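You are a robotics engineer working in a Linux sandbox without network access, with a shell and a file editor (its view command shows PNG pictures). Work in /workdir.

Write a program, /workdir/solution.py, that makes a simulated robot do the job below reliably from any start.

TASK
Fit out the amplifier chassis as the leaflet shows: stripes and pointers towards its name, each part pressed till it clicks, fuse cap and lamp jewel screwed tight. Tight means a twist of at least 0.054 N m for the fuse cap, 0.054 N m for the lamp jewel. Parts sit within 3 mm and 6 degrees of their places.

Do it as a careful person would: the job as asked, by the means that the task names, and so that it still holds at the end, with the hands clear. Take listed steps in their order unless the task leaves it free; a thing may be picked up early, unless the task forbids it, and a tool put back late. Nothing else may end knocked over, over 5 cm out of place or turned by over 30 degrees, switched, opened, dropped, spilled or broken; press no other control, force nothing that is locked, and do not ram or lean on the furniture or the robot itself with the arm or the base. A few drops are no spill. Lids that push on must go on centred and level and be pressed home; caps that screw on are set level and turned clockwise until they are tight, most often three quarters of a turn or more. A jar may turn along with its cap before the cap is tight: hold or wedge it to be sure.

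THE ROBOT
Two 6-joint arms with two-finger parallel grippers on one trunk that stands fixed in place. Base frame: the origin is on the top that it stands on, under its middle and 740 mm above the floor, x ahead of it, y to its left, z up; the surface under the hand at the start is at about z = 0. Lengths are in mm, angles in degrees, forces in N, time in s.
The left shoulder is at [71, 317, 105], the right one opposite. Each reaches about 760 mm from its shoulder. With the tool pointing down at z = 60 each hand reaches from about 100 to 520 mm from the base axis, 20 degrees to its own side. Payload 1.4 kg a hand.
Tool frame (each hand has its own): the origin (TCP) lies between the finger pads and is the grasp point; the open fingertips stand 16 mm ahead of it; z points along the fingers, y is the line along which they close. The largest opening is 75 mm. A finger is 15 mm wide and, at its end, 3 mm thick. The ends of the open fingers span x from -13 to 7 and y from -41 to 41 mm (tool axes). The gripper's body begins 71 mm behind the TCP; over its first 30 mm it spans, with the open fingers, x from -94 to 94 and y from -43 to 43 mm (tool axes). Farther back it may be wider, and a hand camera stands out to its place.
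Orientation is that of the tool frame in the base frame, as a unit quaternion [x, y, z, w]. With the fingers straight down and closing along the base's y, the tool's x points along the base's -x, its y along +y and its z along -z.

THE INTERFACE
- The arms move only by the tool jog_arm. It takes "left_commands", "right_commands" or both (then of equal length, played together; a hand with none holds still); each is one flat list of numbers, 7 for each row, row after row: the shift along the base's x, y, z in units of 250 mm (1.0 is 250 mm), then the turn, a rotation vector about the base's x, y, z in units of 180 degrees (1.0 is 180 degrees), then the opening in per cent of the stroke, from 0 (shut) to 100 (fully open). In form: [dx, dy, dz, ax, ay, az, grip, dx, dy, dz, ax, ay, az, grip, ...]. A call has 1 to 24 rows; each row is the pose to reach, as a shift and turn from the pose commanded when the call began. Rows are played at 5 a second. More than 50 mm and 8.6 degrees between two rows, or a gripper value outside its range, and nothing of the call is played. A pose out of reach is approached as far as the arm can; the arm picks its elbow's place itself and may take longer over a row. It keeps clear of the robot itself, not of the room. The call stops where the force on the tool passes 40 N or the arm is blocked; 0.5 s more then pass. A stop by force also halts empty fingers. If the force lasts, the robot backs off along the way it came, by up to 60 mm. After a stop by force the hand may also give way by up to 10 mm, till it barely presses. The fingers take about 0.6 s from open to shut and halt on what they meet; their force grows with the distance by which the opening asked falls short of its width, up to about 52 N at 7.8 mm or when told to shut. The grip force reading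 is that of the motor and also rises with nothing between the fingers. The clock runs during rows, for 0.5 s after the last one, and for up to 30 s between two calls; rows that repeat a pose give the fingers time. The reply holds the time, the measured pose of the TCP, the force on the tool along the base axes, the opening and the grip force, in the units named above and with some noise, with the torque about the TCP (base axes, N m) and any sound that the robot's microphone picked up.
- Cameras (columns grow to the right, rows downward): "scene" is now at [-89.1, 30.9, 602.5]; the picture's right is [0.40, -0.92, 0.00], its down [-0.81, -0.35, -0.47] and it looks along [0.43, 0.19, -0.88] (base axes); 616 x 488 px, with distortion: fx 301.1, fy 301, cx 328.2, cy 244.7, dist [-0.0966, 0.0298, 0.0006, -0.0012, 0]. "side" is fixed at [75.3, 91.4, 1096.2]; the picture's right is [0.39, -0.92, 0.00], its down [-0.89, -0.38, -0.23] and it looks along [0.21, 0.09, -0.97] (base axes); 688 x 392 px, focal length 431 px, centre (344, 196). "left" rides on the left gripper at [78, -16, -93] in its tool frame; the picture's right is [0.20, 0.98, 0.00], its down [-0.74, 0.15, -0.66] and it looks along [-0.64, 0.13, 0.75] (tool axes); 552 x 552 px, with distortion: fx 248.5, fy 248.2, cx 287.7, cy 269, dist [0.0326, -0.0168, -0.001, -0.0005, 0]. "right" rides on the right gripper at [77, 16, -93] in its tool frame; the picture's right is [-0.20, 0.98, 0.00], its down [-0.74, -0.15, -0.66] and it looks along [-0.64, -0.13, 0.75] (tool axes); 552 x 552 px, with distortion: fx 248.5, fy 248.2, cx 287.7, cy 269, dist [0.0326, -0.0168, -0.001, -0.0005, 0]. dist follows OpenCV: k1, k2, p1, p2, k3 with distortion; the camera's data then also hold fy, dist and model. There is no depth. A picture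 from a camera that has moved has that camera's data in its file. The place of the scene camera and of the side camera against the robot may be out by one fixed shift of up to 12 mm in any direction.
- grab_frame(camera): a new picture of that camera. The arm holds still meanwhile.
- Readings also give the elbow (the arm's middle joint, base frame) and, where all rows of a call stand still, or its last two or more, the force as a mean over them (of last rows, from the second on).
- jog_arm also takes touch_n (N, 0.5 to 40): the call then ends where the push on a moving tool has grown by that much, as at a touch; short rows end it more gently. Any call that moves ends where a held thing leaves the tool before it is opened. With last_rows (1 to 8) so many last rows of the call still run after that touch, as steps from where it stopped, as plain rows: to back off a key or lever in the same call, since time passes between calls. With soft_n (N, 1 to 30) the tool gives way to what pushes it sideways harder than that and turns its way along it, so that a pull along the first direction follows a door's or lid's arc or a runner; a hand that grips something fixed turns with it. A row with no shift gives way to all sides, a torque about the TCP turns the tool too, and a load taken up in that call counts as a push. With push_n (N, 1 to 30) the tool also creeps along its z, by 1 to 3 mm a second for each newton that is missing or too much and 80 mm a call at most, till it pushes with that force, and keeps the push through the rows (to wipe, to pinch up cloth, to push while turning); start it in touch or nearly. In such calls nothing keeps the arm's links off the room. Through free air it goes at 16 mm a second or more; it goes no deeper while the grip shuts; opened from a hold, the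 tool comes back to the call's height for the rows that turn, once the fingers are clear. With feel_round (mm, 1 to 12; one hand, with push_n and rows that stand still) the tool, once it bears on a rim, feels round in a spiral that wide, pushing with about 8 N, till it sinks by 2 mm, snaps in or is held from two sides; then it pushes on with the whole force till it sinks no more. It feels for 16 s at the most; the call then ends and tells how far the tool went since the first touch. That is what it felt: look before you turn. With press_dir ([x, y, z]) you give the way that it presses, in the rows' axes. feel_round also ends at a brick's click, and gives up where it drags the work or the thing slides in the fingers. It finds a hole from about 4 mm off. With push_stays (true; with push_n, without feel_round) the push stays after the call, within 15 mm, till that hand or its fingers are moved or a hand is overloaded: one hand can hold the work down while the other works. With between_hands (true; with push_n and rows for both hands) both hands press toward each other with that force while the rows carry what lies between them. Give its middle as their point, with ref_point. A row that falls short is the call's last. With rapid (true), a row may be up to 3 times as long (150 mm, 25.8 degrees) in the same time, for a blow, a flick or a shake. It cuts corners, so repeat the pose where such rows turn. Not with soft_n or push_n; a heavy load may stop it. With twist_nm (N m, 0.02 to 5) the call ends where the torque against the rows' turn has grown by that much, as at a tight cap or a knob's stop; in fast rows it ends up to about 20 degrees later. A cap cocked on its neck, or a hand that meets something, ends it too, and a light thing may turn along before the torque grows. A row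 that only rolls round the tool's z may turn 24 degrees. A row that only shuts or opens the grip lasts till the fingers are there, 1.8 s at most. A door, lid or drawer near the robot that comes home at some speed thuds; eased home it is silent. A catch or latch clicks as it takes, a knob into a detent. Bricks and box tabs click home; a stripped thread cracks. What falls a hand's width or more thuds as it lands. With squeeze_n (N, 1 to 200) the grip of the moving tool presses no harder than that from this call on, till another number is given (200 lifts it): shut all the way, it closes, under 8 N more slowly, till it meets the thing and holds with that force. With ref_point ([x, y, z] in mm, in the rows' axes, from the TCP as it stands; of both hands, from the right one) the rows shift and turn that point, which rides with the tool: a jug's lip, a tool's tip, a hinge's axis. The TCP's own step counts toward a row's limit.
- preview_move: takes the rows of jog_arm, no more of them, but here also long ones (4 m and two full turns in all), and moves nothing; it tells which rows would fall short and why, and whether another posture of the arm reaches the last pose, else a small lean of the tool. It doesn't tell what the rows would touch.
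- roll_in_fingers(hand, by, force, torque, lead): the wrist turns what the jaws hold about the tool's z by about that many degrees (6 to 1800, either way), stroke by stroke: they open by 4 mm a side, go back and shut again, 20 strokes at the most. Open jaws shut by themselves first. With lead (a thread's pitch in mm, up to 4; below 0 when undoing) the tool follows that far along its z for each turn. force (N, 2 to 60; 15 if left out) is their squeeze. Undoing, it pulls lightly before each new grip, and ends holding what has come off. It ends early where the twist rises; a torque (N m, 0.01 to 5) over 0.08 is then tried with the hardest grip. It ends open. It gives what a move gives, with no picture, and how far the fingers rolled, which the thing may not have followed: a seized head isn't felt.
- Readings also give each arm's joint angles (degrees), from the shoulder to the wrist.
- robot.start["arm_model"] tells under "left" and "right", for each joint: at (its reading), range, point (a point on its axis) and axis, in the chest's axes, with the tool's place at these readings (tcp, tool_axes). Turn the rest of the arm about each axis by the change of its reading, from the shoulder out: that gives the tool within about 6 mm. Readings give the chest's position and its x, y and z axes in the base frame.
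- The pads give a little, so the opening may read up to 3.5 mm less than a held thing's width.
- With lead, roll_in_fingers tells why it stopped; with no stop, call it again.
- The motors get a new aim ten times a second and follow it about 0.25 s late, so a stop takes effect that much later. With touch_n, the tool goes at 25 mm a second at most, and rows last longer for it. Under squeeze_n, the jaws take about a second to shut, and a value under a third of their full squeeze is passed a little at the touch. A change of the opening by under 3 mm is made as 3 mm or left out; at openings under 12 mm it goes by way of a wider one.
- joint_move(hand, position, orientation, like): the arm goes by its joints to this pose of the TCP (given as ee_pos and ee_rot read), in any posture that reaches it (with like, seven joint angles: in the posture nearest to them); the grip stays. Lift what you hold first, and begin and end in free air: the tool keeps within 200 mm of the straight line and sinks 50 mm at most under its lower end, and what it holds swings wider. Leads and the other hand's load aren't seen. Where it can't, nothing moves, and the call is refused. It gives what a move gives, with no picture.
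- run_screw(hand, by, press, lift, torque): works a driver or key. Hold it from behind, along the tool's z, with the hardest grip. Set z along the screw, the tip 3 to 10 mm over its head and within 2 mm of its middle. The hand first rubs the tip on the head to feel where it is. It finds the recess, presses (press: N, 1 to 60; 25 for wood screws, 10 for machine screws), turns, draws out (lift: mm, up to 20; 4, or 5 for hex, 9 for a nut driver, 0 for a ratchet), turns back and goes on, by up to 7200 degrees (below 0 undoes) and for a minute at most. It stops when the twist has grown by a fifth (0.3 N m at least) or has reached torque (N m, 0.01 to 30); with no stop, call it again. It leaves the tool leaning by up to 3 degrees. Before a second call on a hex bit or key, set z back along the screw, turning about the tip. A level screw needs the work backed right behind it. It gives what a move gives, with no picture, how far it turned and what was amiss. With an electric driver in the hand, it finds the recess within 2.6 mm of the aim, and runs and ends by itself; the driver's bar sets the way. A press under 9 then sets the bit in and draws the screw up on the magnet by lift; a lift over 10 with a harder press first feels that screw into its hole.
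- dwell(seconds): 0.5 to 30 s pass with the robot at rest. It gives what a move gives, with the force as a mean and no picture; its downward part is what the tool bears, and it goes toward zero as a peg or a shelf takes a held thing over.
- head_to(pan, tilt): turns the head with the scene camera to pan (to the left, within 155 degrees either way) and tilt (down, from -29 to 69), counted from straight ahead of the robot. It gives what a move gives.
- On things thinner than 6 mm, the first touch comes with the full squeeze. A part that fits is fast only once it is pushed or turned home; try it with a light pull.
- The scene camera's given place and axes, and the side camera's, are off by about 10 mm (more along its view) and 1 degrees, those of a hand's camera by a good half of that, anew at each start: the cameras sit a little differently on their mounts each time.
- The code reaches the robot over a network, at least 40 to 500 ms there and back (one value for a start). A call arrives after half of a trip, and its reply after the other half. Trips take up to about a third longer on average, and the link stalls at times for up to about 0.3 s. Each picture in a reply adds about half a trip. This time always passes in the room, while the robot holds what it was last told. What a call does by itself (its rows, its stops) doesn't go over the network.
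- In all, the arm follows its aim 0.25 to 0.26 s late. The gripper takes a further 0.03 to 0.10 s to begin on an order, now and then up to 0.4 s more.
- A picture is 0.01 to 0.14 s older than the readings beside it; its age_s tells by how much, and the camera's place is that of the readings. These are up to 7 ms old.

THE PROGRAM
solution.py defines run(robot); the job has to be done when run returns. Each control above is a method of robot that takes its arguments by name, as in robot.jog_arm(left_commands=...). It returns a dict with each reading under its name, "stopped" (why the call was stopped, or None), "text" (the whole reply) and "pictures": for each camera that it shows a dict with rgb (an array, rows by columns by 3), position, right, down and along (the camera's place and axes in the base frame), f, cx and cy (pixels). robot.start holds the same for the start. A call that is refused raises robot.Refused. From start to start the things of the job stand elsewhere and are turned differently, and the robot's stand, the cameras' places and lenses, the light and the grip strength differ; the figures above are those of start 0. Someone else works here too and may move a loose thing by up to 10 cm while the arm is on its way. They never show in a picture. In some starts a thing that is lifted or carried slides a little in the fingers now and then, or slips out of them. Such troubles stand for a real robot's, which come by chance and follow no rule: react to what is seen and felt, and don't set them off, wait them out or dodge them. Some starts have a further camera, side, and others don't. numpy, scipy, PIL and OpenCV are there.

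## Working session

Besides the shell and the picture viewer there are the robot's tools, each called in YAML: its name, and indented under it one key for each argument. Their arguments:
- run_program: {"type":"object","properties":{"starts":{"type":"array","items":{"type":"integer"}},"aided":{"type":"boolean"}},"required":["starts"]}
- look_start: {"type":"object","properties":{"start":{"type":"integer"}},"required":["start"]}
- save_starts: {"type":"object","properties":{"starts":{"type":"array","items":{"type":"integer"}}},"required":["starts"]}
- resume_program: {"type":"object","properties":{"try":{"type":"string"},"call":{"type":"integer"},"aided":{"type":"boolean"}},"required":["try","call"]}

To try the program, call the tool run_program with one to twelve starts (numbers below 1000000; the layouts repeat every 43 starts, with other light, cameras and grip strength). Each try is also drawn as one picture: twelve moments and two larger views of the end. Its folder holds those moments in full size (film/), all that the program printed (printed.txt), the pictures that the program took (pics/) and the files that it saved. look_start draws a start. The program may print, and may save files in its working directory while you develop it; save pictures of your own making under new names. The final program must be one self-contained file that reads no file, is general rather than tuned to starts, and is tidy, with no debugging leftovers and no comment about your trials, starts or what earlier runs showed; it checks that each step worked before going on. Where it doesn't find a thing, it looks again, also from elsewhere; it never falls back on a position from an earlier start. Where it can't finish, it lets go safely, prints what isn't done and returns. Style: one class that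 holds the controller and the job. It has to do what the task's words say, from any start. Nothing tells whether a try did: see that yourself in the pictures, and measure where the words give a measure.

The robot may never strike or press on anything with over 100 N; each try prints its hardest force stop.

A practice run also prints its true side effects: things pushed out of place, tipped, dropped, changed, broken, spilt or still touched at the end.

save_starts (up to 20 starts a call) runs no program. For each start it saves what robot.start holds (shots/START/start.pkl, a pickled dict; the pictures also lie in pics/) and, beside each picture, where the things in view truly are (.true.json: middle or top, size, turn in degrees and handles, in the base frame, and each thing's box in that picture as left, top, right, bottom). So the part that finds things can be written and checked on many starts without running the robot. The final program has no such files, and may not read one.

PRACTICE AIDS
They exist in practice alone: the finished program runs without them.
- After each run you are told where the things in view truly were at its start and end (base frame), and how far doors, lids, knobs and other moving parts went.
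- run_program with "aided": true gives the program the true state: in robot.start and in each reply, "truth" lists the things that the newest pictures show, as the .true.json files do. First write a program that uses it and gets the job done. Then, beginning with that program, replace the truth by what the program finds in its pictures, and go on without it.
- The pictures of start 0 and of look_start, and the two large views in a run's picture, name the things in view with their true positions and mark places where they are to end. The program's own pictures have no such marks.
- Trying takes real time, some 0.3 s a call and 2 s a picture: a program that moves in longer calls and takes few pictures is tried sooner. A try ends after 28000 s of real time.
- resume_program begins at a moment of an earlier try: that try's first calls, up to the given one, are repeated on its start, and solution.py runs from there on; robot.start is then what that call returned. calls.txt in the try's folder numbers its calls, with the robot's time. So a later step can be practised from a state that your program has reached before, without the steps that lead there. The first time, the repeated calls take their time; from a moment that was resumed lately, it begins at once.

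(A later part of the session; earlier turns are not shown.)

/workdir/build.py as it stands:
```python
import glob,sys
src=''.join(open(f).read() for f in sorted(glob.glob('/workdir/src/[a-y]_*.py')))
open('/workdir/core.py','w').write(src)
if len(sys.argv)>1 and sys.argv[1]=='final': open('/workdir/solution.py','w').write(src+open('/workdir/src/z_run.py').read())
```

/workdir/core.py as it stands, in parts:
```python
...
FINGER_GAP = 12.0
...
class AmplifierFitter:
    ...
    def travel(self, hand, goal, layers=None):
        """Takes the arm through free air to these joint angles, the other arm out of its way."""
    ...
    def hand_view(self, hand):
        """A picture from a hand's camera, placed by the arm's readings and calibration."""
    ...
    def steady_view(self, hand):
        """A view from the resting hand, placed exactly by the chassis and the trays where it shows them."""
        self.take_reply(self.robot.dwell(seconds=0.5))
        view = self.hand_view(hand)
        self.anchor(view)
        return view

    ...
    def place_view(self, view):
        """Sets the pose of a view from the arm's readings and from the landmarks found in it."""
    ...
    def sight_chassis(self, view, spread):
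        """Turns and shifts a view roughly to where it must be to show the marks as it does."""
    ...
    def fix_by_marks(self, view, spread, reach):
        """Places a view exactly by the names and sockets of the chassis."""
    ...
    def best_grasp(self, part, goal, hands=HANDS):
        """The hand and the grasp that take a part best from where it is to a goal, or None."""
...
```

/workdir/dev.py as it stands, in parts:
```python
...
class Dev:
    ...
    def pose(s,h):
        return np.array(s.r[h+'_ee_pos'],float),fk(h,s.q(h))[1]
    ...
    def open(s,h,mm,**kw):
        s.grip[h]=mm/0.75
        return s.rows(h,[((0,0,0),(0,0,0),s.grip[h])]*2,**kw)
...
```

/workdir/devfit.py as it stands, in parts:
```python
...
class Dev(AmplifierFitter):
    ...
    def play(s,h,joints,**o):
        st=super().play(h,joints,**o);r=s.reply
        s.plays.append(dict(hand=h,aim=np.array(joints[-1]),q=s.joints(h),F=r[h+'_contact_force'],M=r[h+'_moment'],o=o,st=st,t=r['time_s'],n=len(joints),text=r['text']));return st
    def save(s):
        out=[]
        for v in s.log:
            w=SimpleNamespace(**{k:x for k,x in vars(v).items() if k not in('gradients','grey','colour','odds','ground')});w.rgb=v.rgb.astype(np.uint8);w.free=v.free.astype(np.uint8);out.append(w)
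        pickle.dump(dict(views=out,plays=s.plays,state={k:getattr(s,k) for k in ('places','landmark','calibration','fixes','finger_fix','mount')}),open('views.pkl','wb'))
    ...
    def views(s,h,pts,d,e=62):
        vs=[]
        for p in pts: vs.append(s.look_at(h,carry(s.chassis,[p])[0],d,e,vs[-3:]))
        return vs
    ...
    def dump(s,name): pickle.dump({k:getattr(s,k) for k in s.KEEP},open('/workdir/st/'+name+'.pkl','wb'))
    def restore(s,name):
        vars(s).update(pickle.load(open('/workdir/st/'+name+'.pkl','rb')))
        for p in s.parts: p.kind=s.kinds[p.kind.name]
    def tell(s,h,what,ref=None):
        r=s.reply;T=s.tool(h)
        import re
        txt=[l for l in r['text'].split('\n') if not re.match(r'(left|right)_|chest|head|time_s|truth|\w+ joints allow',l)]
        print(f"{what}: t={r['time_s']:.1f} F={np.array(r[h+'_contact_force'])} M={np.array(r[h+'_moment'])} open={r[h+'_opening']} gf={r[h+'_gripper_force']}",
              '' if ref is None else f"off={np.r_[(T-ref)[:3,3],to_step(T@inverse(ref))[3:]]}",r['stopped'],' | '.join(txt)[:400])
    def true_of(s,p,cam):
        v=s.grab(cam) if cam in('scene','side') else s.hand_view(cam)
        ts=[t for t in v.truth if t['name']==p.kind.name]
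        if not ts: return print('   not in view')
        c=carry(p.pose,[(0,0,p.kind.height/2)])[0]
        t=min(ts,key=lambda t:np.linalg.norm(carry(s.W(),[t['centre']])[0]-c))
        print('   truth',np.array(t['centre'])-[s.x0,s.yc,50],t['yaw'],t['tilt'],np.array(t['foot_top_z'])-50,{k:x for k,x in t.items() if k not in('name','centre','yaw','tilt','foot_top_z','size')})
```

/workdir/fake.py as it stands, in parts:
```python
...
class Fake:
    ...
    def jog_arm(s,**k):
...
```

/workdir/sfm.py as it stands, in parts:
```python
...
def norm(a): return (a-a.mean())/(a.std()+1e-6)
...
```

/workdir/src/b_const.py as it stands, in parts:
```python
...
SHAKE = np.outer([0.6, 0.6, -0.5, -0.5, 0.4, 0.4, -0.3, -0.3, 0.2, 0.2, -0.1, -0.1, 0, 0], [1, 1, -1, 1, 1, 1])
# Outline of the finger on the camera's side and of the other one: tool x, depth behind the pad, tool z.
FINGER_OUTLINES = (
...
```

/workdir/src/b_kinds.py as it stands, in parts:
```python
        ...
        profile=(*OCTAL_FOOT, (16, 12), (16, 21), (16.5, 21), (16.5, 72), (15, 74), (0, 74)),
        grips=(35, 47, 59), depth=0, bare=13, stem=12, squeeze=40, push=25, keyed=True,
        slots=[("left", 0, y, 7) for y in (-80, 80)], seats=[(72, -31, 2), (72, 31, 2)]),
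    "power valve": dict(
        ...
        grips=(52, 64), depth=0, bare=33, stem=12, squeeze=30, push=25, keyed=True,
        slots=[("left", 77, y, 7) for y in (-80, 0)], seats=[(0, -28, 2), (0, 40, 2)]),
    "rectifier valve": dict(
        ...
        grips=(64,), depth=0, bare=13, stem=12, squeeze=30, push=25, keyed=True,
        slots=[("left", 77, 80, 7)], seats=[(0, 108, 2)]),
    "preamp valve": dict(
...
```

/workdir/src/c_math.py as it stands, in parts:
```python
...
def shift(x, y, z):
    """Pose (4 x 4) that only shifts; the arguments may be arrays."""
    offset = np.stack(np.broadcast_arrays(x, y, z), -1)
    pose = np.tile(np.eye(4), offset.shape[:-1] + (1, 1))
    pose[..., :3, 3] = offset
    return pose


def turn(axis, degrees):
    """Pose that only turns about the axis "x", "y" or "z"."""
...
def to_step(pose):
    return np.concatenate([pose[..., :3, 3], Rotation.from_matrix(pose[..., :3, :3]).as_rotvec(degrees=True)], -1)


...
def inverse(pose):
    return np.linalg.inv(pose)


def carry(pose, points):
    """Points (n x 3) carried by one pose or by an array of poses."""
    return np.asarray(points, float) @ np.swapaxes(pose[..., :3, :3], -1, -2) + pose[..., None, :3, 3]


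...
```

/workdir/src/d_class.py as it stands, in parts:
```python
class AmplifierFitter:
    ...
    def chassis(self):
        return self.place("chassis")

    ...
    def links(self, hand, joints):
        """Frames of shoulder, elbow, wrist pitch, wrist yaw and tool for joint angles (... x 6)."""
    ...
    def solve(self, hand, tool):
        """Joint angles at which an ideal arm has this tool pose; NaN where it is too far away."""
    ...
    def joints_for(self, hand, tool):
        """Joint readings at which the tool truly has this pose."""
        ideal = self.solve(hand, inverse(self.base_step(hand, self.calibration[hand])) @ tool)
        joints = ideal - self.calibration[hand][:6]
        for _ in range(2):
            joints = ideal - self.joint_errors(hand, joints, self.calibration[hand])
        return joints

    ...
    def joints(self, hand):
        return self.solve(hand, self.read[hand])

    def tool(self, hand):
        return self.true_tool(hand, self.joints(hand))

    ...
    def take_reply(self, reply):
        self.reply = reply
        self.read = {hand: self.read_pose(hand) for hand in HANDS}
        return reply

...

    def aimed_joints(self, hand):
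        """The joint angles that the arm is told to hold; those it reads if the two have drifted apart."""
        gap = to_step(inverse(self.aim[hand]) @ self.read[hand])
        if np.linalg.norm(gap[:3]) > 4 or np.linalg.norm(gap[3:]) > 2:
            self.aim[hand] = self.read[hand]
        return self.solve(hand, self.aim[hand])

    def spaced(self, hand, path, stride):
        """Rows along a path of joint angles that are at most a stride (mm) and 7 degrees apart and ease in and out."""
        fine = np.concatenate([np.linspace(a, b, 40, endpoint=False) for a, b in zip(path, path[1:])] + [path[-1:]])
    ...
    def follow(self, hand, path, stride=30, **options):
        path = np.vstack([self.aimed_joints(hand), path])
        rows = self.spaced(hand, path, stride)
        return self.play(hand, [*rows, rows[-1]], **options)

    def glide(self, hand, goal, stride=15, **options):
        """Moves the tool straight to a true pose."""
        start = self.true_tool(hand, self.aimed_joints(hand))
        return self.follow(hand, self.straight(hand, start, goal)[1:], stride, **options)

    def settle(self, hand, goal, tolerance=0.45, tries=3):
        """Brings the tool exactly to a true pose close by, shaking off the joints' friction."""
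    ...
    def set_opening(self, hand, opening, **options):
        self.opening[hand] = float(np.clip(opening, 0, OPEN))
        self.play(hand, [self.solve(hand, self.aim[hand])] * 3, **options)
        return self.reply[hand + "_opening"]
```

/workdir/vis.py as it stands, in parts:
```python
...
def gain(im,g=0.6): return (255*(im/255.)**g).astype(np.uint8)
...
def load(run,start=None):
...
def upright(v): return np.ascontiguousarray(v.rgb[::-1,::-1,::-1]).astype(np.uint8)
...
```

```bash
cd /workdir; cat runs/011_start0/calls.txt | tail -6; python3 - <<'E'
from vis import *
A,V=load(11)
D=pickle.load(open('runs/011_start0/views.pkl','rb'))
S=pickle.load(open('st/s0_over.pkl','rb'));p=S['parts'][0];T=p.pose@inverse(p.in_hand)
A0,V0=load(10)
ims=[]
for v in [V0[-4],V0[-3],V0[-2],V0[-1]]+V:
    v.fixes={};A.place_view(v);t0=v.tool.copy();sp=np.repeat((6,1.5),3)
    A.sight_chassis(v,sp);A.fix_by_marks(v,sp,4.0);A.fix_by_marks(v,sp,2.0)
    f=lambda X:np.r_[(X-T)[:3,3],to_step(X@inverse(T))[3:]]
    print(v.marks,'model',f(t0),'seen',f(v.tool))
    ims.append(upright(v)[200:450,150:400])
cv2.imwrite('v/a.png',cv2.resize(gain(np.hstack(ims[1:]),0.75),None,fx=1.4,fy=1.4))
for p in D['plays']: print(p['aim'],p['q'],p['F'],p['M'])
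E
```

```text
65 135.1 s grab_frame
66 153.4 s jog_arm
67 153.5 s grab_frame
68 155.2 s dwell
69 159.0 s jog_arm
70 159.1 s grab_frame
4 model [ 0.92  0.43 27.46 -0.02 -1.15 -0.08] seen [ 0.92  0.43 27.46 -0.02 -1.15 -0.08]
3 model [ 0.01 -0.59 15.04 -0.16  0.09  0.01] seen [ 0.01 -0.59 15.04 -0.16  0.09  0.01]
3 model [ 7.04 -0.19 -2.59 -0.2  -1.56  0.01] seen [ 7.04 -0.19 -2.59 -0.2  -1.56  0.01]
5 model [-19.47   2.41  10.05   0.1    0.41   0.05] seen [-20.03   2.09   9.53   0.13   0.12   0.14]
3 model [ 0.06  1.33 -0.29 -0.1  -0.86 -0.64] seen [ 0.06  1.33 -0.29 -0.1  -0.86 -0.64]
0 model [  1.09   1.29 -10.68  -0.64  -3.17  -0.06] seen [  1.09   1.29 -10.68  -0.64  -3.17  -0.06]
[21.09 11.55 91.57 54.42 91.9  11.72] [20.95 10.78 96.13 49.79 92.02 10.94] [-2.3, 0.6, 9.9] [0.07, 0.13, 0.03]
[20.95 10.78 96.13 49.79 92.02 10.94] [ 21.08   9.03 101.08  44.19  92.63  11.47] [-7.0, 2.0, 26.9] [0.26, 0.25, 0.01]
```

View /workdir/v/a.png

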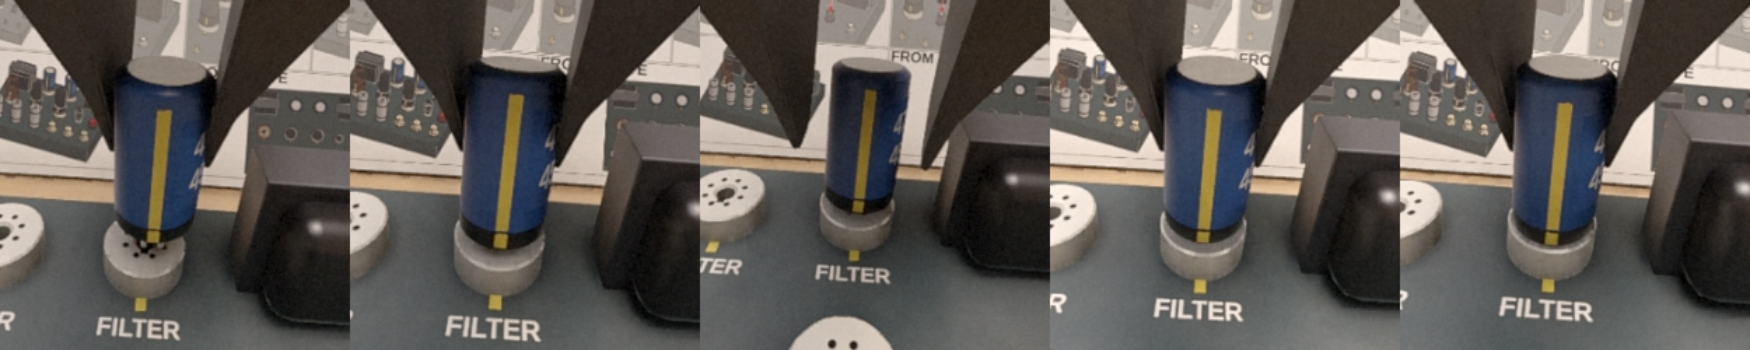

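```bash
cd /workdir; sed -i 's/seats=\[(72, -31, 2), (72, 31, 2)\]/seats=[(72, -31, 0), (72, 31, 0)]/; s/seats=\[(0, -28, 2), (0, 40, 2)\]/seats=[(0, -28, 0), (0, 40, 0)]/; s/seats=\[(0, 108, 2)\]/seats=[(0, 108, 0)]/; s/stem=12,/stem=14,/' src/b_kinds.py; python3 build.py
cat >> devfit.py <<'E'
    def xpick(s,p,h,g):
        k=p.kind;G=k.grasps.tool[g];T=p.pose@G
        s.travel(h,s.joints_for(h,T@shift(0,0,-k.grasps.retreat[g])))
        s.set_opening(h,2*k.radius+FINGER_GAP);s.tag='pre';s.steady_view(h)
        s.glide(h,T);s.settle(h,T,tries=2);s.tag='at';s.hand_view(h)
        s.set_opening(h,0,squeeze_n=k.squeeze);s.tell(h,'shut',T)
        p.in_hand=inverse(s.tool(h))@p.pose;s.held[h]=p
        s.glide(h,shift(0,0,k.stem+10)@T,6);s.tag='lift';s.true_of(p,h)
    def xplace(s,p,h,g,goal,push):
        k=p.kind;T=goal@inverse(p.in_hand);p.pose=goal
        s.travel(h,s.joints_for(h,shift(0,0,k.stem+10)@T));s.tag='over';s.steady_view(h)
        s.settle(h,shift(0,0,k.stem+4)@T,tries=2);s.tell(h,'hover',T);s.tag='hover';s.true_of(p,h)
        still=lambda n:[s.solve(h,s.aim[h])]*n
        s.play(h,still(12+k.stem//4),push_n=5,press_dir=[0,0,-1]);s.tell(h,'touch',T);s.tag='touch';s.true_of(p,h)
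        if (s.tool(h)-T)[2,3]>6:
            s.play(h,still(4),push_n=10,feel_round=3,press_dir=[0,0,-1]);s.tell(h,'feel',T)
        for f in push:
            s.play(h,still(10),push_n=f,press_dir=[0,0,-1]);s.tell(h,f'push{f}',T)
            if 'snap' in s.reply['text'] or 'click' in s.reply['text']: break
        s.glide(h,T,5);s.tell(h,'relax',T)
        s.set_opening(h,2*k.radius+FINGER_GAP);s.held[h]=None
        s.glide(h,T@shift(0,0,-k.grasps.retreat[g]));s.tag='after';s.true_of(p,h)
def resumed(robot,name,n=0):
    st=dict(pickle.load(open(f'/workdir/shots/{n}/start.pkl','rb')));st.update({k:v for k,v in robot.start.items() if k not in('pictures',)})
    robot.start=st;A=Dev(robot);A.restore(name);return A
E
cat > solution.py <<'E'
import sys; sys.path.insert(0,'/workdir')
from devfit import *
def run(robot):
    A=resumed(robot,'s0')
    try:
        for i in (2,4,5,6,8,11,14,15):
            p=A.parts[i];k=p.kind
            if i==8: p.seat=A.parts[10].seat
            if i==11: A.dump('s0_prefuse')
            c,h,g=A.best_grasp(p,A.chassis@p.seat);print('==',k.name,h,k.grasps.tilt[g],k.grasps.grip[g],p.seat[:3,3])
            A.xpick(p,h,g);A.xplace(p,h,g,A.chassis@p.seat,(10,15,20,25,30) if i!=11 else (8,12))
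        A.dump('s0_fused')
    except Exception: traceback.print_exc(file=sys.stdout)
    A.save()
E
sed -n 40,46p runs/010_start0/calls.txt
```

```text
40 81.7 s grab_frame
41 87.5 s jog_arm
42 90.3 s jog_arm
43 91.4 s dwell
44 91.5 s grab_frame
45 98.2 s jog_arm
46 99.2 s jog_arm
```

resume_program:
  try: "010_start0"
  call: 44
  aided: true

```text
start 0: the program ran to its end; ended at 337 s after 125 calls; force stops 0; side effects: va shield1 is still touched; picture: runs/012_start0/film.png
truly, at the start (base frame, mm): filter capacitor middle [340.0, 590.0, 44.0], turned -87.0 degrees; filter capacitor middle [340.0, 430.0, 44.0], turned -80.0 degrees; rectifier valve middle [417.0, 590.0, 56.0], turned -83.0 degrees; power valve middle [417.0, 510.0, 51.0], turned -97.0 degrees; power valve middle [417.0, 430.0, 51.0], turned -95.0 degrees; preamp valve middle [263.0, 590.0, 38.0], turned -81.0 degrees; preamp valve middle [263.0, 510.0, 38.0], turned -102.0 degrees; preamp valve middle [263.0, 430.0, 38.0], turned -82.0 degrees; valve shield middle [417.0, -30.0, 37.0], turned -83.0 degrees; valve shield middle [417.0, -110.0, 37.0], turned -91.0 degrees; valve shield middle [417.0, -190.0, 37.0], turned -95.0 degrees; control knob middle [340.0, -30.0, 15.0], turned -95.0 degrees; control knob middle [340.0, -110.0, 15.0], turned -96.0 degrees; control knob middle [340.0, -190.0, 15.0], turned -91.0 degrees; fuse cap middle [263.0, -110.0, 18.0], turned -90.0 degrees; lamp jewel middle [263.0, -190.0, 15.0], turned -90.0 degrees
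truly, at the end (base frame, mm): glass fuse middle [263.0, -30.0, 21.0], turned -90.0 degrees; filter capacitor middle [340.0, 590.0, 44.0], turned -87.0 degrees; filter capacitor middle [340.0, 430.0, 44.0], turned -80.0 degrees; rectifier valve middle [362.0, 308.0, 101.0], turned -91.0 degrees; power valve middle [417.0, 510.0, 51.0], turned -97.0 degrees; power valve middle [342.0, 172.0, 94.0], turned -91.0 degrees; preamp valve middle [263.0, 590.0, 38.0], turned -81.0 degrees; preamp valve middle [270.0, 270.0, 81.0], turned -90.0 degrees; preamp valve middle [270.0, 218.0, 81.0], turned -90.0 degrees; valve shield middle [270.0, 218.0, 82.0], turned -89.0 degrees; valve shield middle [417.0, -110.0, 37.0], turned -91.0 degrees; valve shield middle [417.0, -190.0, 37.0], turned -95.0 degrees; control knob middle [340.0, -30.0, 15.0], turned -95.0 degrees; control knob middle [340.0, -110.0, 15.0], turned -96.0 degrees; control knob middle [340.0, -190.0, 15.0], turned -91.0 degrees; fuse cap middle [263.0, -110.0, 18.0], turned -90.0 degrees
=29.9 off=[ 0.58 -0.66 -4.14 -0.57 -0.44 -0.07] None 
   truth [-70.  18.  31.] -90.0 0 [ 2. 60.] {}
== preamp valve left 10 38 [-70.  70.   4.]
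shut: t=268.2 F=[0.7 0.1 0.1] M=[-0.01  0.    0.04] open=19.8 gf=30.7 off=[-0.09 -0.19  0.47  0.12  0.18  0.16] None 
   truth [-78. 309.   2.] -102.0 0 [-27.  31.] {}
hover: t=282.3 F=[-0.5  0.2 -0.4] M=[-0.01  0.    0.02] open=19.8 gf=31.0 off=[ 0.92  0.13 11.   -0.01 -0.15 -0.17] None 
   truth [-69.  69.  44.] -90.0 0 [15. 73.] {}
touch: t=285.7 F=[-0.2  0.   6.7] M=[0.05 0.07 0.03] open=19.8 gf=30.4 off=[-0.12  0.8   3.08  0.07 -0.26 -0.15] None 
   truth [-70.  70.  37.] -90.0 1 [ 8. 66.] {}
push10: t=288.4 F=[ 0.3 -0.4 11.5] M=[0.07 0.1  0.02] open=19.8 gf=30.5 off=[-0.13  0.8   1.13  0.04 -0.46 -0.15] None 
push15: t=291.1 F=[-0.8  0.5 13.7] M=[0.02 0.11 0.  ] open=19.8 gf=31.1 off=[-0.57  0.88 -3.57 -0.01 -0.85 -0.15] None heard: snap
relax: t=292.5 F=[-3.3  0.6 10.2] M=[ 0.02 -0.02  0.  ] open=19.8 gf=30.8 off=[-0.15  0.77 -3.41 -0.02 -0.25 -0.27] None 
   truth [-70.  70.  31.] -90.0 0 [ 2. 60.] {}
== valve shield left 20 35 [-70.  18.   2.]
shut: t=315.0 F=[ 0.2 -0.5  0.5] M=[ 0.03 -0.01  0.02] open=27.1 gf=30.9 off=[ 1.26  0.62  0.27 -0.03  0.03 -0.01] None 
   truth [  75. -230.   58.] -83.0 0 [26. 90.] {}
hover: t=331.3 F=[-1.1  0.  -0.8] M=[ 0.   -0.01 -0.02] open=27.1 gf=30.5 off=[-0.9   0.34 63.17 -0.01  0.11  0.1 ] None 
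   truth [-71.  18.  98.] -89.0 0 [ 66. 130.] {}
Traceback (most recent call last):
  File "solution.py", line 11, in run
    A.xpick(p,h,g);A.xplace(p,h,g,A.chassis@p.seat,(10,15,20,25,30) if i!=11 else (8,12))
                   ~~~~~~~~^^^^^^^^^^^^^^^^^^^^^^^^^^^^^^^^^^^^^^^^^^^^^^^^^^^^^^^^^^^^^^
  File "/workdir/devfit.py", line 77, in xplace
    s.play(h,still(12+k.stem//4),push_n=5,press_dir=[0,0,-1]);s.tell(h,'touch',T);s.tag='touch';s.true_of(p,h)
    ~~~~~~^^^^^^^^^^^^^^^^^^^^^^^^^^^^^^^^^^^^^^^^^^^^^^^^^^^
  File "/workdir/devfit.py", line 13, in play
    st=super().play(h,joints,**o);r=s.reply
  File "/workdir/core.py", line 564, in play
    reply = self.take_reply(self.robot.jog_arm(**{hand + "_commands": commands}, **options))
                            ~~~~~~~~~~~~~~~~~~^^^^^^^^^^^^^^^^^^^^^^^^^^^^^^^^^^^^^^^^^^^^^
Refused: row 1 steps farther than a row can; nothing moved
```

```bash
cd /workdir; cut -c1-230 runs/012_start0/printed.txt | sed 's/ None / /; s/ gf=[0-9.]*//; s/M=\[[^]]*\] //; s/ {}//' | head -60
```

```text
== power valve left 20 64 [  0. -28.   2.]
shut: t=112.8 F=[ 0.7  0.  -0.6] open=28.4 off=[ 0.56 -0.15  1.39 -0.21  0.12  0.03] 
   truth [ 75. 228.  19.] -95.0 0 [-26.  63.]
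hover: t=127.5 F=[0.3 0.8 0.4] open=28.4 off=[ 0.11  1.17 17.52  0.13  0.07 -0.17] 
   truth [ -1. -28.  64.] -90.0 0 [ 20. 108.]
touch: t=131.3 F=[-0.6 -0.4  4.5] open=28.4 off=[-0.41  1.22  4.45 -0.19 -0.85 -0.33] 
   truth [ -1. -28.  51.] -90.0 1 [ 7. 96.]
push10: t=134.1 F=[-2.1  1.1  9. ] open=28.4 off=[-0.51  1.44  1.71 -0.5  -1.7  -0.2 ] 
push15: t=136.7 F=[-2.6  1.1 15.1] open=28.4 off=[-1.1   1.65  0.2  -0.68 -2.05 -0.3 ] 
push20: t=139.3 F=[-5.4  2.1 17.2] open=28.4 off=[ 1.21  1.55 -4.88 -0.88 -3.23 -0.39] heard: snap
relax: t=140.7 F=[-5.   1.8 12. ] open=28.4 off=[ 3.42  0.78 -4.3   0.23 -0.71 -0.23] 
   truth [  2. -28.  44.] -91.0 2 [-1. 89.]
== rectifier valve left 20 64 [  0. 108.   2.]
shut: t=163.2 F=[ 0.  -0.4 -0.3] open=37.3 off=[ 0.17 -0.32  0.09 -0.01 -0.16  0.1 ] 
   truth [ 77. 389.  30.] -83.0 0 [-19.  79.]
hover: t=178.2 F=[-0.1 -0.2 -1.6] open=37.3 off=[ 0.15 -0.81 17.46 -0.    0.19 -0.21] 
   truth [  1. 106.  68.] -91.0 0 [ 19. 118.]
touch: t=181.9 F=[0.3 0.4 4.4] open=37.3 off=[-0.23  0.02  4.88  0.33 -0.49 -0.2 ] 
   truth [  0. 108.  57.] -91.0 1 [  7. 106.]
push10: t=184.7 F=[-1.3 -0.3  8.9] open=37.3 off=[ 2.86 -0.11  1.85  0.37 -1.77 -0.19] 
push15: t=187.3 F=[-2.6  0.2 14.7] open=37.3 off=[13.26 -0.08 -1.97  0.46 -5.02 -0.16] 
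push20: t=189.9 F=[-5.   0.9 20.6] open=37.3 off=[13.47  0.   -3.3   0.48 -6.2  -0.25] 
push25: t=192.5 F=[-7.4  0.6 23.7] open=37.3 off=[13.59  0.09 -6.14  0.5  -6.69 -0.15] 
push30: t=195.1 F=[-9.6  0.3 28.5] open=37.3 off=[13.9   0.17 -8.71  0.51 -6.99 -0.14] 
relax: t=197.2 F=[-3.4 -0.1 18.9] open=37.6 off=[24.75  0.86 -6.95  0.29 -5.5  -0.03] 
   truth [ 22. 108.  51.] -91.0 29 [ -1. 104.]
== preamp valve left 0 38 [-70.  18.   4.]
shut: t=219.2 F=[-0.8 -0.8 -0.5] open=19.8 off=[-0.65  0.76 -0.03  0.2  -0.04  0.17] 
   truth [-77. 231.   2.] -83.0 1 [-27.  31.]
hover: t=232.9 F=[-1.3 -0.4 -1. ] open=19.8 off=[ 0.02 -0.18 11.69 -0.14 -0.33  0.03] 
   truth [-71.  18.  45.] -90.0 1 [16. 75.]
touch: t=236.3 F=[0.6 0.7 7. ] open=19.8 off=[ 0.21 -0.87  2.63 -0.3  -0.59 -0.07] 
   truth [-70.  18.  37.] -90.0 1 [ 7. 66.]
push10: t=239.1 F=[ 0.9  1.3 10.6] open=19.8 off=[ 0.3  -0.78  0.71 -0.32 -0.69 -0.07] 
push15: t=241.7 F=[-0.7  2.  14.9] open=19.8 off=[-0.03 -0.79 -0.64 -0.54 -1.25 -0.07] 
push20: t=244.3 F=[-0.3  3.1 20.1] open=19.8 off=[-0.16 -0.94 -4.33 -0.89 -1.48 -0.07] heard: snap
relax: t=245.7 F=[-1.2  2.  15.4] open=19.8 off=[ 0.58 -0.66 -4.14 -0.57 -0.44 -0.07] 
   truth [-70.  18.  31.] -90.0 0 [ 2. 60.]
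== preamp valve left 10 38 [-70.  70.   4.]
shut: t=268.2 F=[0.7 0.1 0.1] open=19.8 off=[-0.09 -0.19  0.47  0.12  0.18  0.16] 
   truth [-78. 309.   2.] -102.0 0 [-27.  31.]
hover: t=282.3 F=[-0.5  0.2 -0.4] open=19.8 off=[ 0.92  0.13 11.   -0.01 -0.15 -0.17] 
   truth [-69.  69.  44.] -90.0 0 [15. 73.]
touch: t=285.7 F=[-0.2  0.   6.7] open=19.8 off=[-0.12  0.8   3.08  0.07 -0.26 -0.15] 
   truth [-70.  70.  37.] -90.0 1 [ 8. 66.]
push10: t=288.4 F=[ 0.3 -0.4 11.5] open=19.8 off=[-0.13  0.8   1.13  0.04 -0.46 -0.15] 
push15: t=291.1 F=[-0.8  0.5 13.7] open=19.8 off=[-0.57  0.88 -3.57 -0.01 -0.85 -0.15] heard: snap
relax: t=292.5 F=[-3.3  0.6 10.2] open=19.8 off=[-0.15  0.77 -3.41 -0.02 -0.25 -0.27] 
   truth [-70.  70.  31.] -90.0 0 [ 2. 60.]
== valve shield left 20 35 [-70.  18.   2.]
shut: t=315.0 F=[ 0.2 -0.5  0.5] open=27.1 off=[ 1.26  0.62  0.27 -0.03  0.03 -0.01] 
   truth [  75. -230.   58.] -83.0 0 [26. 90.]
hover: t=331.3 F=[-1.1  0.  -0.8] open=27.1 off=[-0.9   0.34 63.17 -0.01  0.11  0.1 ] 
   truth [-71.  18.  98.] -89.0 0 [ 66. 130.]
Traceback (most recent call last):
  File "solution.py", line 11, in run
    A.xpick(p,h,g);A.xplace(p,h,g,A.chassis@p.seat,(10,15,20,25,30) if i!=11 else (8,12))
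                   ~~~~~~~~^^^^^^^^^^^^^^^^^^^^^^^^^^^^^^^^^^^^^^^^^^^^^^^^^^^^^^^^^^^^^^
  File "/workdir/devfit.py", line 77, in xplace
    s.play(h,still(12+k.stem//4),push_n=5,press_dir=[0,0,-1]);s.tell(h,'touch',T);s.tag='touch';s.true_of(p,h)
```

```bash
cd /workdir; cat > solution.py <<'E'
import sys; sys.path.insert(0,'/workdir')
from devfit import *
def run(robot):
    A=resumed(robot,'s0_over');h='left';p=A.held[h]=A.parts[0]
    T=p.pose@inverse(p.in_hand);A.grip=0;L=[]
    def raw(what,d,n=5,**o):
        rows=[[*(np.array(d)*min(1,(i+1)/max(1,n-2))/250),0,0,0,A.grip] for i in range(n)]
        A.take_reply(robot.jog_arm(left_commands=np.ravel(rows).tolist(),**o));A.tell(h,what,T);print('      q',A.joints(h));L.append((what,d,A.joints(h),A.reply['left_contact_force'],A.reply['left_moment']))
    try:
        print(A.joints(h),A.solve(h,A.aim[h]))
        raw('side',(0,2,0))
        for i in range(8): raw(f'down{i}',(0,0,-5))
        raw('still',(0,0,0),10)
        raw('x+',(3,0,0));raw('x-',(-3,0,0))
        for i in range(4): raw(f'up{i}',(0,0,5))
        raw('push15',(0,0,0),12,push_n=15,press_dir=[0,0,-1])
        raw('still',(0,0,0),10)
        for i in range(2): raw(f'up{i}',(0,0,5))
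        raw('push15',(0,0,0),12,push_n=15,press_dir=[0,0,-1])
        raw('push2',(0,0,0),12,push_n=1,press_dir=[0,0,-1])
        raw('push15',(0,0,0),12,push_n=15,press_dir=[0,0,-1])
        A.grip=60;raw('open',(0,0,0),6);raw('still',(0,0,0),6);raw('up',(0,0,10),6)
    except Exception: traceback.print_exc(file=sys.stdout)
    pickle.dump(L,open('L.pkl','wb'))
E
cat > show.sh <<'E'
#!/bin/bash
d=$(ls -d /workdir/runs/* | tail -1); cut -c1-260 $d/printed.txt | sed 's/ None / /; s/ gf=[0-9.]*//; s/ {}//; s/  */ /g'
E
chmod +x show.sh
```

```text
(no output)
```

resume_program:
  try: "010_start0"
  call: 65
  aided: true

```text
start 0: the program ran to its end; ended at 186 s after 26 calls; force stops 0; side effects: none; picture: runs/013_start0/film.png
truly, at the start (base frame, mm): filter capacitor middle [340.0, 590.0, 44.0], turned -87.0 degrees; filter capacitor middle [340.0, 430.0, 44.0], turned -80.0 degrees; rectifier valve middle [417.0, 590.0, 56.0], turned -83.0 degrees; power valve middle [417.0, 510.0, 51.0], turned -97.0 degrees; power valve middle [417.0, 430.0, 51.0], turned -95.0 degrees; preamp valve middle [263.0, 590.0, 38.0], turned -81.0 degrees; preamp valve middle [263.0, 510.0, 38.0], turned -102.0 degrees; preamp valve middle [263.0, 430.0, 38.0], turned -82.0 degrees; valve shield middle [417.0, -30.0, 37.0], turned -83.0 degrees; valve shield middle [417.0, -110.0, 37.0], turned -91.0 degrees; valve shield middle [417.0, -190.0, 37.0], turned -95.0 degrees; control knob middle [340.0, -30.0, 15.0], turned -95.0 degrees; control knob middle [340.0, -110.0, 15.0], turned -96.0 degrees; control knob middle [340.0, -190.0, 15.0], turned -91.0 degrees; fuse cap middle [263.0, -110.0, 18.0], turned -90.0 degrees; lamp jewel middle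 [263.0, -190.0, 15.0], turned -90.0 degrees
truly, at the end (base frame, mm): filter capacitor middle [340.0, 590.0, 44.0], turned -87.0 degrees; filter capacitor middle [411.0, 169.0, 91.0], turned -91.0 degrees; rectifier valve middle [417.0, 590.0, 56.0], turned -83.0 degrees; power valve middle [417.0, 510.0, 51.0], turned -97.0 degrees; power valve middle [417.0, 430.0, 51.0], turned -95.0 degrees; preamp valve middle [263.0, 590.0, 38.0], turned -81.0 degrees; preamp valve middle [263.0, 510.0, 38.0], turned -102.0 degrees; preamp valve middle [263.0, 430.0, 38.0], turned -82.0 degrees; valve shield middle [417.0, -30.0, 37.0], turned -83.0 degrees; valve shield middle [417.0, -110.0, 37.0], turned -91.0 degrees; valve shield middle [417.0, -190.0, 37.0], turned -95.0 degrees; control knob middle [340.0, -30.0, 15.0], turned -95.0 degrees; control knob middle [340.0, -110.0, 15.0], turned -96.0 degrees; control knob middle [340.0, -190.0, 15.0], turned -91.0 degrees; fuse cap middle [263.0, -110.0, 18.0], turned -90.0 degrees; lamp jewel middle [263.0, -190.0, 15.0], turned -90.0 degrees
.58 48.44 92.18 11.26]
x-: t=155.5 F=[-2.5  1.  11.8] M=[0.12 0.19 0.04] open=31.7 gf=35.5 off=[-0.55  2.93  0.32 -0.45 -2.24  0.04] None 
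      q [20.82  9.23 98.02 48.05 92.21 11.42]
up0: t=157.2 F=[-3.9  1.8  8.3] M=[ 0.06  0.11 -0.01] open=31.7 gf=35.3 off=[-0.85  2.74  0.42 -0.46 -2.23 -0.06] None 
      q [20.86  9.18 98.05 48.06 92.18 11.37]
up1: t=158.8 F=[-3.9  0.4  4.3] M=[0.01 0.04 0.01] open=31.7 gf=35.7 off=[-0.74  2.73  0.68 -0.39 -2.05 -0.06] None 
      q [20.86  9.38 97.73 48.39 92.18 11.36]
up2: t=160.4 F=[-1.7 -0.4  2.7] M=[0.02 0.02 0.01] open=31.7 gf=35.3 off=[-0.22  2.23  1.21 -0.2  -1.59 -0.06] None 
      q [20.9   9.96 96.84 49.2  92.2  11.4 ]
up3: t=162.0 F=[-2.   0.5  0.3] M=[ 0.01 -0.04 -0.01] open=31.7 gf=35.2 off=[ 0.09  2.13  1.52 -0.06 -1.22 -0.06] None 
      q [20.9  10.38 96.2  49.82 92.2  11.4 ]
push15: t=165.0 F=[-3.   1.3 13.8] M=[0.15 0.27 0.04] open=31.7 gf=34.8 off=[-0.65  2.64 -0.36 -0.56 -2.51 -0.06] None 
      q [20.87  8.98 98.53 47.5  92.19 11.37]
still: t=167.6 F=[-3.5  0.3 14.7] M=[0.18 0.27 0.  ] open=31.7 gf=35.3 off=[-0.65  2.64 -0.33 -0.53 -2.42 -0.06] None 
      q [20.87  9.07 98.4  47.64 92.19 11.37]
up0: t=169.2 F=[-3.1  1.6 10.3] M=[0.1  0.17 0.03] open=31.7 gf=35.7 off=[-0.75  2.54 -0.13 -0.53 -2.42 -0.06] None 
      q [20.89  9.05 98.37 47.68 92.19 11.39]
up1: t=170.8 F=[-4.3  1.9  7.6] M=[0.05 0.12 0.04] open=31.7 gf=35.0 off=[-0.55  2.54  0.09 -0.49 -2.33 -0.06] None 
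      q [20.88  9.18 98.15 47.87 92.19 11.38]
push15: t=173.9 F=[-2.6  0.4 15.3] M=[0.15 0.29 0.  ] open=31.7 gf=35.4 off=[-0.65  2.16 -0.89 -0.59 -2.61 -0.06] None 
      q [20.94  8.94 98.71 47.25 92.22 11.44]
push2: t=176.9 F=[-3.1  1.2  4. ] M=[ 0.05  0.05 -0.02] open=31.7 gf=35.0 off=[-0.04  2.53  0.08 -0.39 -2.05 -0.06] None 
      q [20.85  9.54 97.67 48.28 92.18 11.35]
push15: t=179.9 F=[-2.7  1.8 15.5] M=[ 0.1   0.35 -0.01] open=31.7 gf=35.1 off=[-0.35  2.54 -0.66 -0.56 -2.51 -0.06] None 
      q [20.86  9.05 98.51 47.44 92.18 11.37]
open: t=182.3 F=[0.2 0.  1.3] M=[0.04 0.02 0.02] open=44.6 gf=0.1 off=[-0.95  2.56  0.59 -0.54 -2.73 -0.02] None 
      q [20.95  8.73 98.63 47.44 92.32 11.44]
still: t=184.1 F=[-0.7  0.7  0.6] M=[-0.01  0.01 -0.03] open=44.6 gf=0.0 off=[-0.95  2.56  0.49 -0.54 -2.73 -0.02] None 
      q [20.95  8.74 98.65 47.42 92.32 11.44]
up: t=185.9 F=[-1.4  0.4 -0.2] M=[-0.01  0.02 -0.02] open=44.6 gf=0.1 off=[  0.48   1.44 -19.1   -0.11  -0.57  -0.06] None 
      q [20.85 11.45 99.54 46.02 91.92 11.45]
```

```bash
cd /workdir; ./show.sh | sed 's/ open=[0-9.]*//' | paste -sd' ' | sed 's/ \([a-z0-9+-]*\): t=/\n\1 t=/g' | head -19
```

```text
[21.13 11.57 91.59 54.34 91.91 11.73] [21.09 11.55 91.57 54.42 91.9 11.72]
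side t=136.8 F=[ 1. -0.6 -0.5] M=[-0.04 -0.02 0.01] off=[ 0.47 0.2 14.89 -0.03 -0.09 0.02]   q [20.99 11.54 91.61 54.36 91.9 11.69]
down0 t=138.4 F=[ 0.3 -0.9 0.4] M=[ 0. -0.02 0.04] off=[-0.93 0.72 11.07 0.11 0.18 -0.07]   q [21.01 11.48 92.49 53.82 91.9 11.6 ]
down1 t=140.0 F=[ 1.1 -0.2 2. ] M=[ 0.02 0.02 -0.02] off=[ 0.55 1.81 8.25 0.42 -0.15 0.06]   q [20.96 11.53 93.11 52.96 92.32 11.55]
down2 t=141.6 F=[ 1.1 -1.1 1.8] M=[ 0.05 0.04 -0.01] off=[ 0.33 2.01 6.55 0.28 -0.52 0.07]   q [20.94 11.11 94.06 52.03 92.32 11.54]
down3 t=143.2 F=[0.6 0. 4.7] M=[ 0.04 0.08 -0.05] off=[ 0.51 2.11 4.54 0.13 -0.88 0.07]   q [20.91 10.8 94.96 51.05 92.31 11.51]
down4 t=144.8 F=[-0.4 -0.6 5.9] M=[0.09 0.11 0. ] off=[ 0.5 2.02 2.88 0.06 -1.07 0.07]   q [20.93 10.64 95.56 50.41 92.31 11.53]
down5 t=146.5 F=[-0.6 -0.4 7.4] M=[0.13 0.17 0.01] off=[ 0.18 2.52 1.78 -0.05 -1.44 -0.03]   q [20.88 10.19 96.4 49.61 92.29 11.38]
down6 t=148.1 F=[ 0.4 -0.6 10.3] M=[0.1 0.21 0.03] off=[-0.12 2.43 1.05 -0.12 -1.53 0.07]   q [20.9 10.05 96.75 49.3 92.3 11.5 ]
down7 t=149.7 F=[-1.4 0.2 11.9] M=[0.12 0.24 0.04] off=[-0.63 2.55 0.48 -0.29 -2.09 -0.02]   q [20.93 9.42 97.73 48.35 92.31 11.43]
still t=152.3 F=[-1.8 0.4 11.1] M=[0.11 0.22 0.01] off=[-0.53 2.54 0.51 -0.26 -1.99 -0.02]   q [20.92 9.53 97.58 48.5 92.31 11.42]
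x+ t=153.9 F=[-4.6 1.5 8.7] M=[0.11 0.18 0.03] off=[-0.05 3.21 0.21 -0.31 -1.96 -0.05]   q [20.76 9.58 97.58 48.44 92.18 11.26]
x- t=155.5 F=[-2.5 1. 11.8] M=[0.12 0.19 0.04] off=[-0.55 2.93 0.32 -0.45 -2.24 0.04]   q [20.82 9.23 98.02 48.05 92.21 11.42]
up0 t=157.2 F=[-3.9 1.8 8.3] M=[ 0.06 0.11 -0.01] off=[-0.85 2.74 0.42 -0.46 -2.23 -0.06]   q [20.86 9.18 98.05 48.06 92.18 11.37]
up1 t=158.8 F=[-3.9 0.4 4.3] M=[0.01 0.04 0.01] off=[-0.74 2.73 0.68 -0.39 -2.05 -0.06]   q [20.86 9.38 97.73 48.39 92.18 11.36]
up2 t=160.4 F=[-1.7 -0.4 2.7] M=[0.02 0.02 0.01] off=[-0.22 2.23 1.21 -0.2 -1.59 -0.06]   q [20.9 9.96 96.84 49.2 92.2 11.4 ]
up3 t=162.0 F=[-2. 0.5 0.3] M=[ 0.01 -0.04 -0.01] off=[ 0.09 2.13 1.52 -0.06 -1.22 -0.06]   q [20.9 10.38 96.2 49.82 92.2 11.4 ]
push15 t=165.0 F=[-3. 1.3 13.8] M=[0.15 0.27 0.04] off=[-0.65 2.64 -0.36 -0.56 -2.51 -0.06]   q [20.87 8.98 98.53 47.5 92.19 11.37]
still t=167.6 F=[-3.5 0.3 14.7] M=[0.18 0.27 0. ] off=[-0.65 2.64 -0.33 -0.53 -2.42 -0.06]   q [20.87 9.07 98.4 47.64 92.19 11.37]
```

```bash
cd /workdir; cat > t11.py <<'E'
from vis import *
A,V=load(13);L=pickle.load(open('runs/013_start0/L.pkl','rb'));S=pickle.load(open('st/s0_over.pkl','rb'));h='left'
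aim=S['aim'][h].copy()
def jac(q):
    T=A.links(h,q)[-1];P=A.links(h,q+np.eye(6)*0.01)[-1]
    return np.c_[(P-T)[:,:3,3]/1000,np.radians(to_step(P@inverse(T))[:,3:])].T/np.radians(0.01)
X=[];Y=[]
for what,d,q,F,M in L[:16]:
    aim=shift(*d)@aim;dq=q-A.solve(h,aim);tau=jac(q).T@np.r_[F,M];X.append(np.radians(dq));Y.append(tau);print(what,dq,tau)
X=np.array(X);Y=np.array(Y)
print((X*Y).sum(0)/(X*X).sum(0))
E
python3 t11.py
```

```text
Traceback (most recent call last):
  File "/workdir/t11.py", line 2, in <module>
    A,V=load(13);L=pickle.load(open('runs/013_start0/L.pkl','rb'));S=pickle.load(open('st/s0_over.pkl','rb'));h='left'
        ~~~~^^^^
  File "/workdir/vis.py", line 34, in load
    D=pickle.load(open(d+'/views.pkl','rb'))
                  ~~~~^^^^^^^^^^^^^^^^^^^^^
FileNotFoundError: [Errno 2] No such file or directory: '/workdir/runs/013_start0/views.pkl'
```

```bash
cd /workdir; sed -i 's/A,V=load(13);/A,V=load(10);/' t11.py; python3 t11.py
```

```text
side [ 0.21  0.14 -0.16 -0.02  0.11  0.25] [ 0.06  0.17 -0.15 -0.28 -0.05  0.04]
down0 [ 0.22  0.09 -0.41  0.59  0.11  0.17] [ 0.23 -0.15 -0.28 -0.18 -0.1   0.07]
down1 [ 0.18  0.12 -0.9   0.86  0.53  0.12] [-0.06 -0.67 -0.85 -0.34  0.03 -0.02]
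down2 [ 0.16 -0.34 -1.04  1.05  0.53  0.1 ] [ 0.25 -0.57 -0.84 -0.38 -0.08  0.02]
down3 [ 0.13 -0.72 -1.2   1.19  0.52  0.08] [-0.03 -1.58 -1.49 -0.3   0.02 -0.05]
down4 [ 0.15 -0.97 -1.64  1.68  0.52  0.09] [ 0.27 -1.97 -1.64 -0.16 -0.09  0.02]
down5 [ 0.1  -1.52 -1.8   1.99  0.5  -0.05] [ 0.21 -2.44 -1.98 -0.12 -0.05  0.01]
down6 [ 0.12 -1.79 -2.45  2.8   0.51  0.07] [ 0.13 -3.43 -3.11 -0.51 -0.06  0.05]
down7 [ 0.15 -2.57 -2.43  2.97  0.52 -0.01] [ 0.08 -3.98 -3.1  -0.13 -0.03  0.04]
still [ 0.14 -2.46 -2.58  3.11  0.52 -0.02] [ 0.09 -3.72 -2.76  0.01 -0.04  0.01]
x+ [ 0.15 -3.01 -1.84  2.92  0.46 -0.02] [ 0.07 -2.93 -1.29  0.83 -0.01 -0.01]
x- [ 0.04 -2.76 -2.14  2.67  0.42 -0.02] [-0.05 -4.   -2.8   0.13  0.04  0.01]
up0 [ 0.08 -2.65 -1.14  1.57  0.4  -0.07] [-0.09 -2.86 -1.4   0.63  0.04 -0.05]
up1 [ 0.07 -2.33 -0.48  0.78  0.39 -0.08] [ 0.38 -1.52 -0.35  0.68 -0.18  0.03]
up2 [ 0.12 -1.64 -0.36  0.47  0.41 -0.03] [ 0.36 -0.95 -0.45  0.21 -0.16  0.04]
up3 [ 0.12 -1.14  0.04 -0.03  0.41 -0.04] [ 0.11 -0.16  0.39  0.44 -0.03 -0.02]
[49.66 70.48 64.48  0.99 -5.25  8.75]
```

```bash
cd /workdir; python3 - <<'E'
s=open('src/b_const.py').read()
s=s.replace("# Outline of the finger on the camera","# How far each joint gives way (degrees for each N m).\nGIVE = np.degrees(1 / np.array([80, 80, 80, 10, 10, 10]))\n# Outline of the finger on the camera")
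open('src/b_const.py','w').write(s)
s=open('src/d_class.py').read()
s=s.replace('''    def aimed_joints(self, hand):
        """The joint angles that the arm is told to hold; those it reads if the two have drifted apart."""
        gap = to_step(inverse(self.aim[hand]) @ self.read[hand])
        if np.linalg.norm(gap[:3]) > 4 or np.linalg.norm(gap[3:]) > 2:
            self.aim[hand] = self.read[hand]
        return self.solve(hand, self.aim[hand])
''','''    def aimed_joints(self, hand):
        """The joint angles that the arm is told to hold."""
        return self.solve(hand, self.aim[hand])

    def lead(self, hand, joints, point, force):
        """How far the joints' aim must lead them for a point of the tool to push with a force."""
        points = carry(self.links(hand, joints + np.vstack([np.zeros(6), 0.01 * np.eye(6)]))[-1], [point])[:, 0]
        return GIVE * ((points[1:] - points[0]) / 1000 / np.radians(0.01) @ force)
''')
open('src/d_class.py','w').write(s)
E
python3 build.py; python3 - <<'E'
from vis import *
A,V=load(12);D=pickle.load(open('runs/012_start0/views.pkl','rb'))
for p in D['plays']:
    if p['n']==14 and not p['o']: print(p['q']-p['aim'],(A.links('left',p['q'])[-1]-A.links('left',p['aim'])[-1])[:3,3])
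E
cat > solution.py <<'E'
import sys; sys.path.insert(0,'/workdir')
from devfit import *
def run(robot):
    A=resumed(robot,'s0_over');h='left';p=A.held[h]=A.parts[0]
    goal=lambda dx,dy,z,yaw=0: A.joints_for(h,shift(dx,dy+2.4,z)@p.pose@turn('z',yaw)@inverse(p.in_hand))
    T=shift(0,2.4,0)@p.pose@inverse(p.in_hand)
    D=np.array([.3,.3,-.4,.7,.6,.4])
    try:
        for dx,dy,yaw in ((0,0,0),(2,0,0),(-2,0,0),(0,2,0),(0,-2,0),(3,0,0),(-3,0,0),(0,3,0),(0,-3,0),(0,0,6),(0,0,-10),(0,0,16),(0,0,-30)):
            A.follow(h,[goal(dx,dy,18,yaw)],6);A.play(h,goal(dx,dy,15,yaw)+SHAKE)
            o=(A.tool(h)-T)[:3,3]
            A.play(h,[goal(dx,dy,z,yaw)+D*s for z,s in zip([*np.linspace(14,0,18),0,0],[1,1,-1,-1]*4+[.5,-.5,0,0])]);A.tell(h,f'{dx,dy,yaw} {o}',T)
            if yaw: A.true_of(p,h)
            A.follow(h,[goal(dx,dy,18,yaw)],6)
        A.follow(h,[goal(0,0,15)],6);A.play(h,[goal(0,0,z)+D*s for z,s in zip([*np.linspace(14,0,18),0,0],[1,1,-1,-1]*4+[.5,-.5,0,0])])
        q=goal(0,0,0);l=A.lead(h,q,p.in_hand[:3,3],[0,0,-1.]);print(l);f0=0
        for f in (8,14,20,26,0):
            A.play(h,[q+l*x for x in [*np.linspace(f0,f,7)[1:],f]]);f0=f;A.tell(h,f'push{f}',T)
        A.true_of(p,h)
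    except Exception: traceback.print_exc(file=sys.stdout)
    A.save()
E
```

```text
[ 0.13  0.47  0.5  -0.4   0.17  0.11] [-0.94 -0.86 -5.24]
[ 0.06  0.14 -0.36  0.38 -0.11  0.14] [ 0.36 -0.76  0.66]
[ 0.3   0.26 -1.09  0.92  0.8   0.02] [0.94 0.31 3.69]
[-0.18 -0.    0.1  -0.03 -0.03 -0.36] [ 0.14  1.21 -0.51]
[ 0.05  0.5  -0.36 -0.08  0.1  -0.11] [ 1.28  1.08 -1.97]
[ 0.01 -0.01  0.21 -0.04 -0.08  0.14] [-0.32 -0.82 -0.97]
[-0.1  -0.05 -0.02  0.36 -0.   -0.01] [-1.47  0.44 -0.  ]
[ 0.17  0.2  -0.07  0.06 -0.01 -0.04] [ 0.13 -0.86 -0.6 ]
[ 0.25 -0.94 -0.09 -0.02  0.22  0.01] [0.71 0.03 3.95]
[ 0.24 -0.54 -0.02  0.2   0.24  0.2 ] [ 0.15 -0.49  2.21]
[ 0.05 -0.06  0.2  -0.2   0.34  0.32] [-0.45  0.31 -0.69]
[-0.03  0.13  0.04 -0.12  0.23 -0.09] [ 0.44  0.71 -0.82]
[-0.01 -0.33  0.1  -0.12 -0.07  0.02] [ 0.04 -0.19  0.78]
[-0.09  0.42  0.22 -0.23 -0.16 -0.46] [-0.47 -0.13 -2.96]
[ 0.12 -0.04 -0.    0.06  0.24  0.46] [-0.17 -0.43  0.24]
[ 0.12  0.02 -0.08  0.29  0.26  0.36] [-0.76  0.15  0.23]
[-0.05  0.05 -0.04 -0.18 -0.03 -0.22] [0.94 0.15 0.03]
[ 0.2   0.21  0.27 -0.12  0.4  -0.09] [-1.1   0.36 -3.02]
[-0.19  0.08 -0.17 -0.04 -0.1  -0.28] [1.6  0.56 0.28]
[-0.13 -0.    0.04  0.07 -0.16  0.09] [-0.4   0.14 -0.24]
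[-0.03 -0.14  0.26 -0.02 -0.02  0.08] [-0.9   0.34 -0.84]
```

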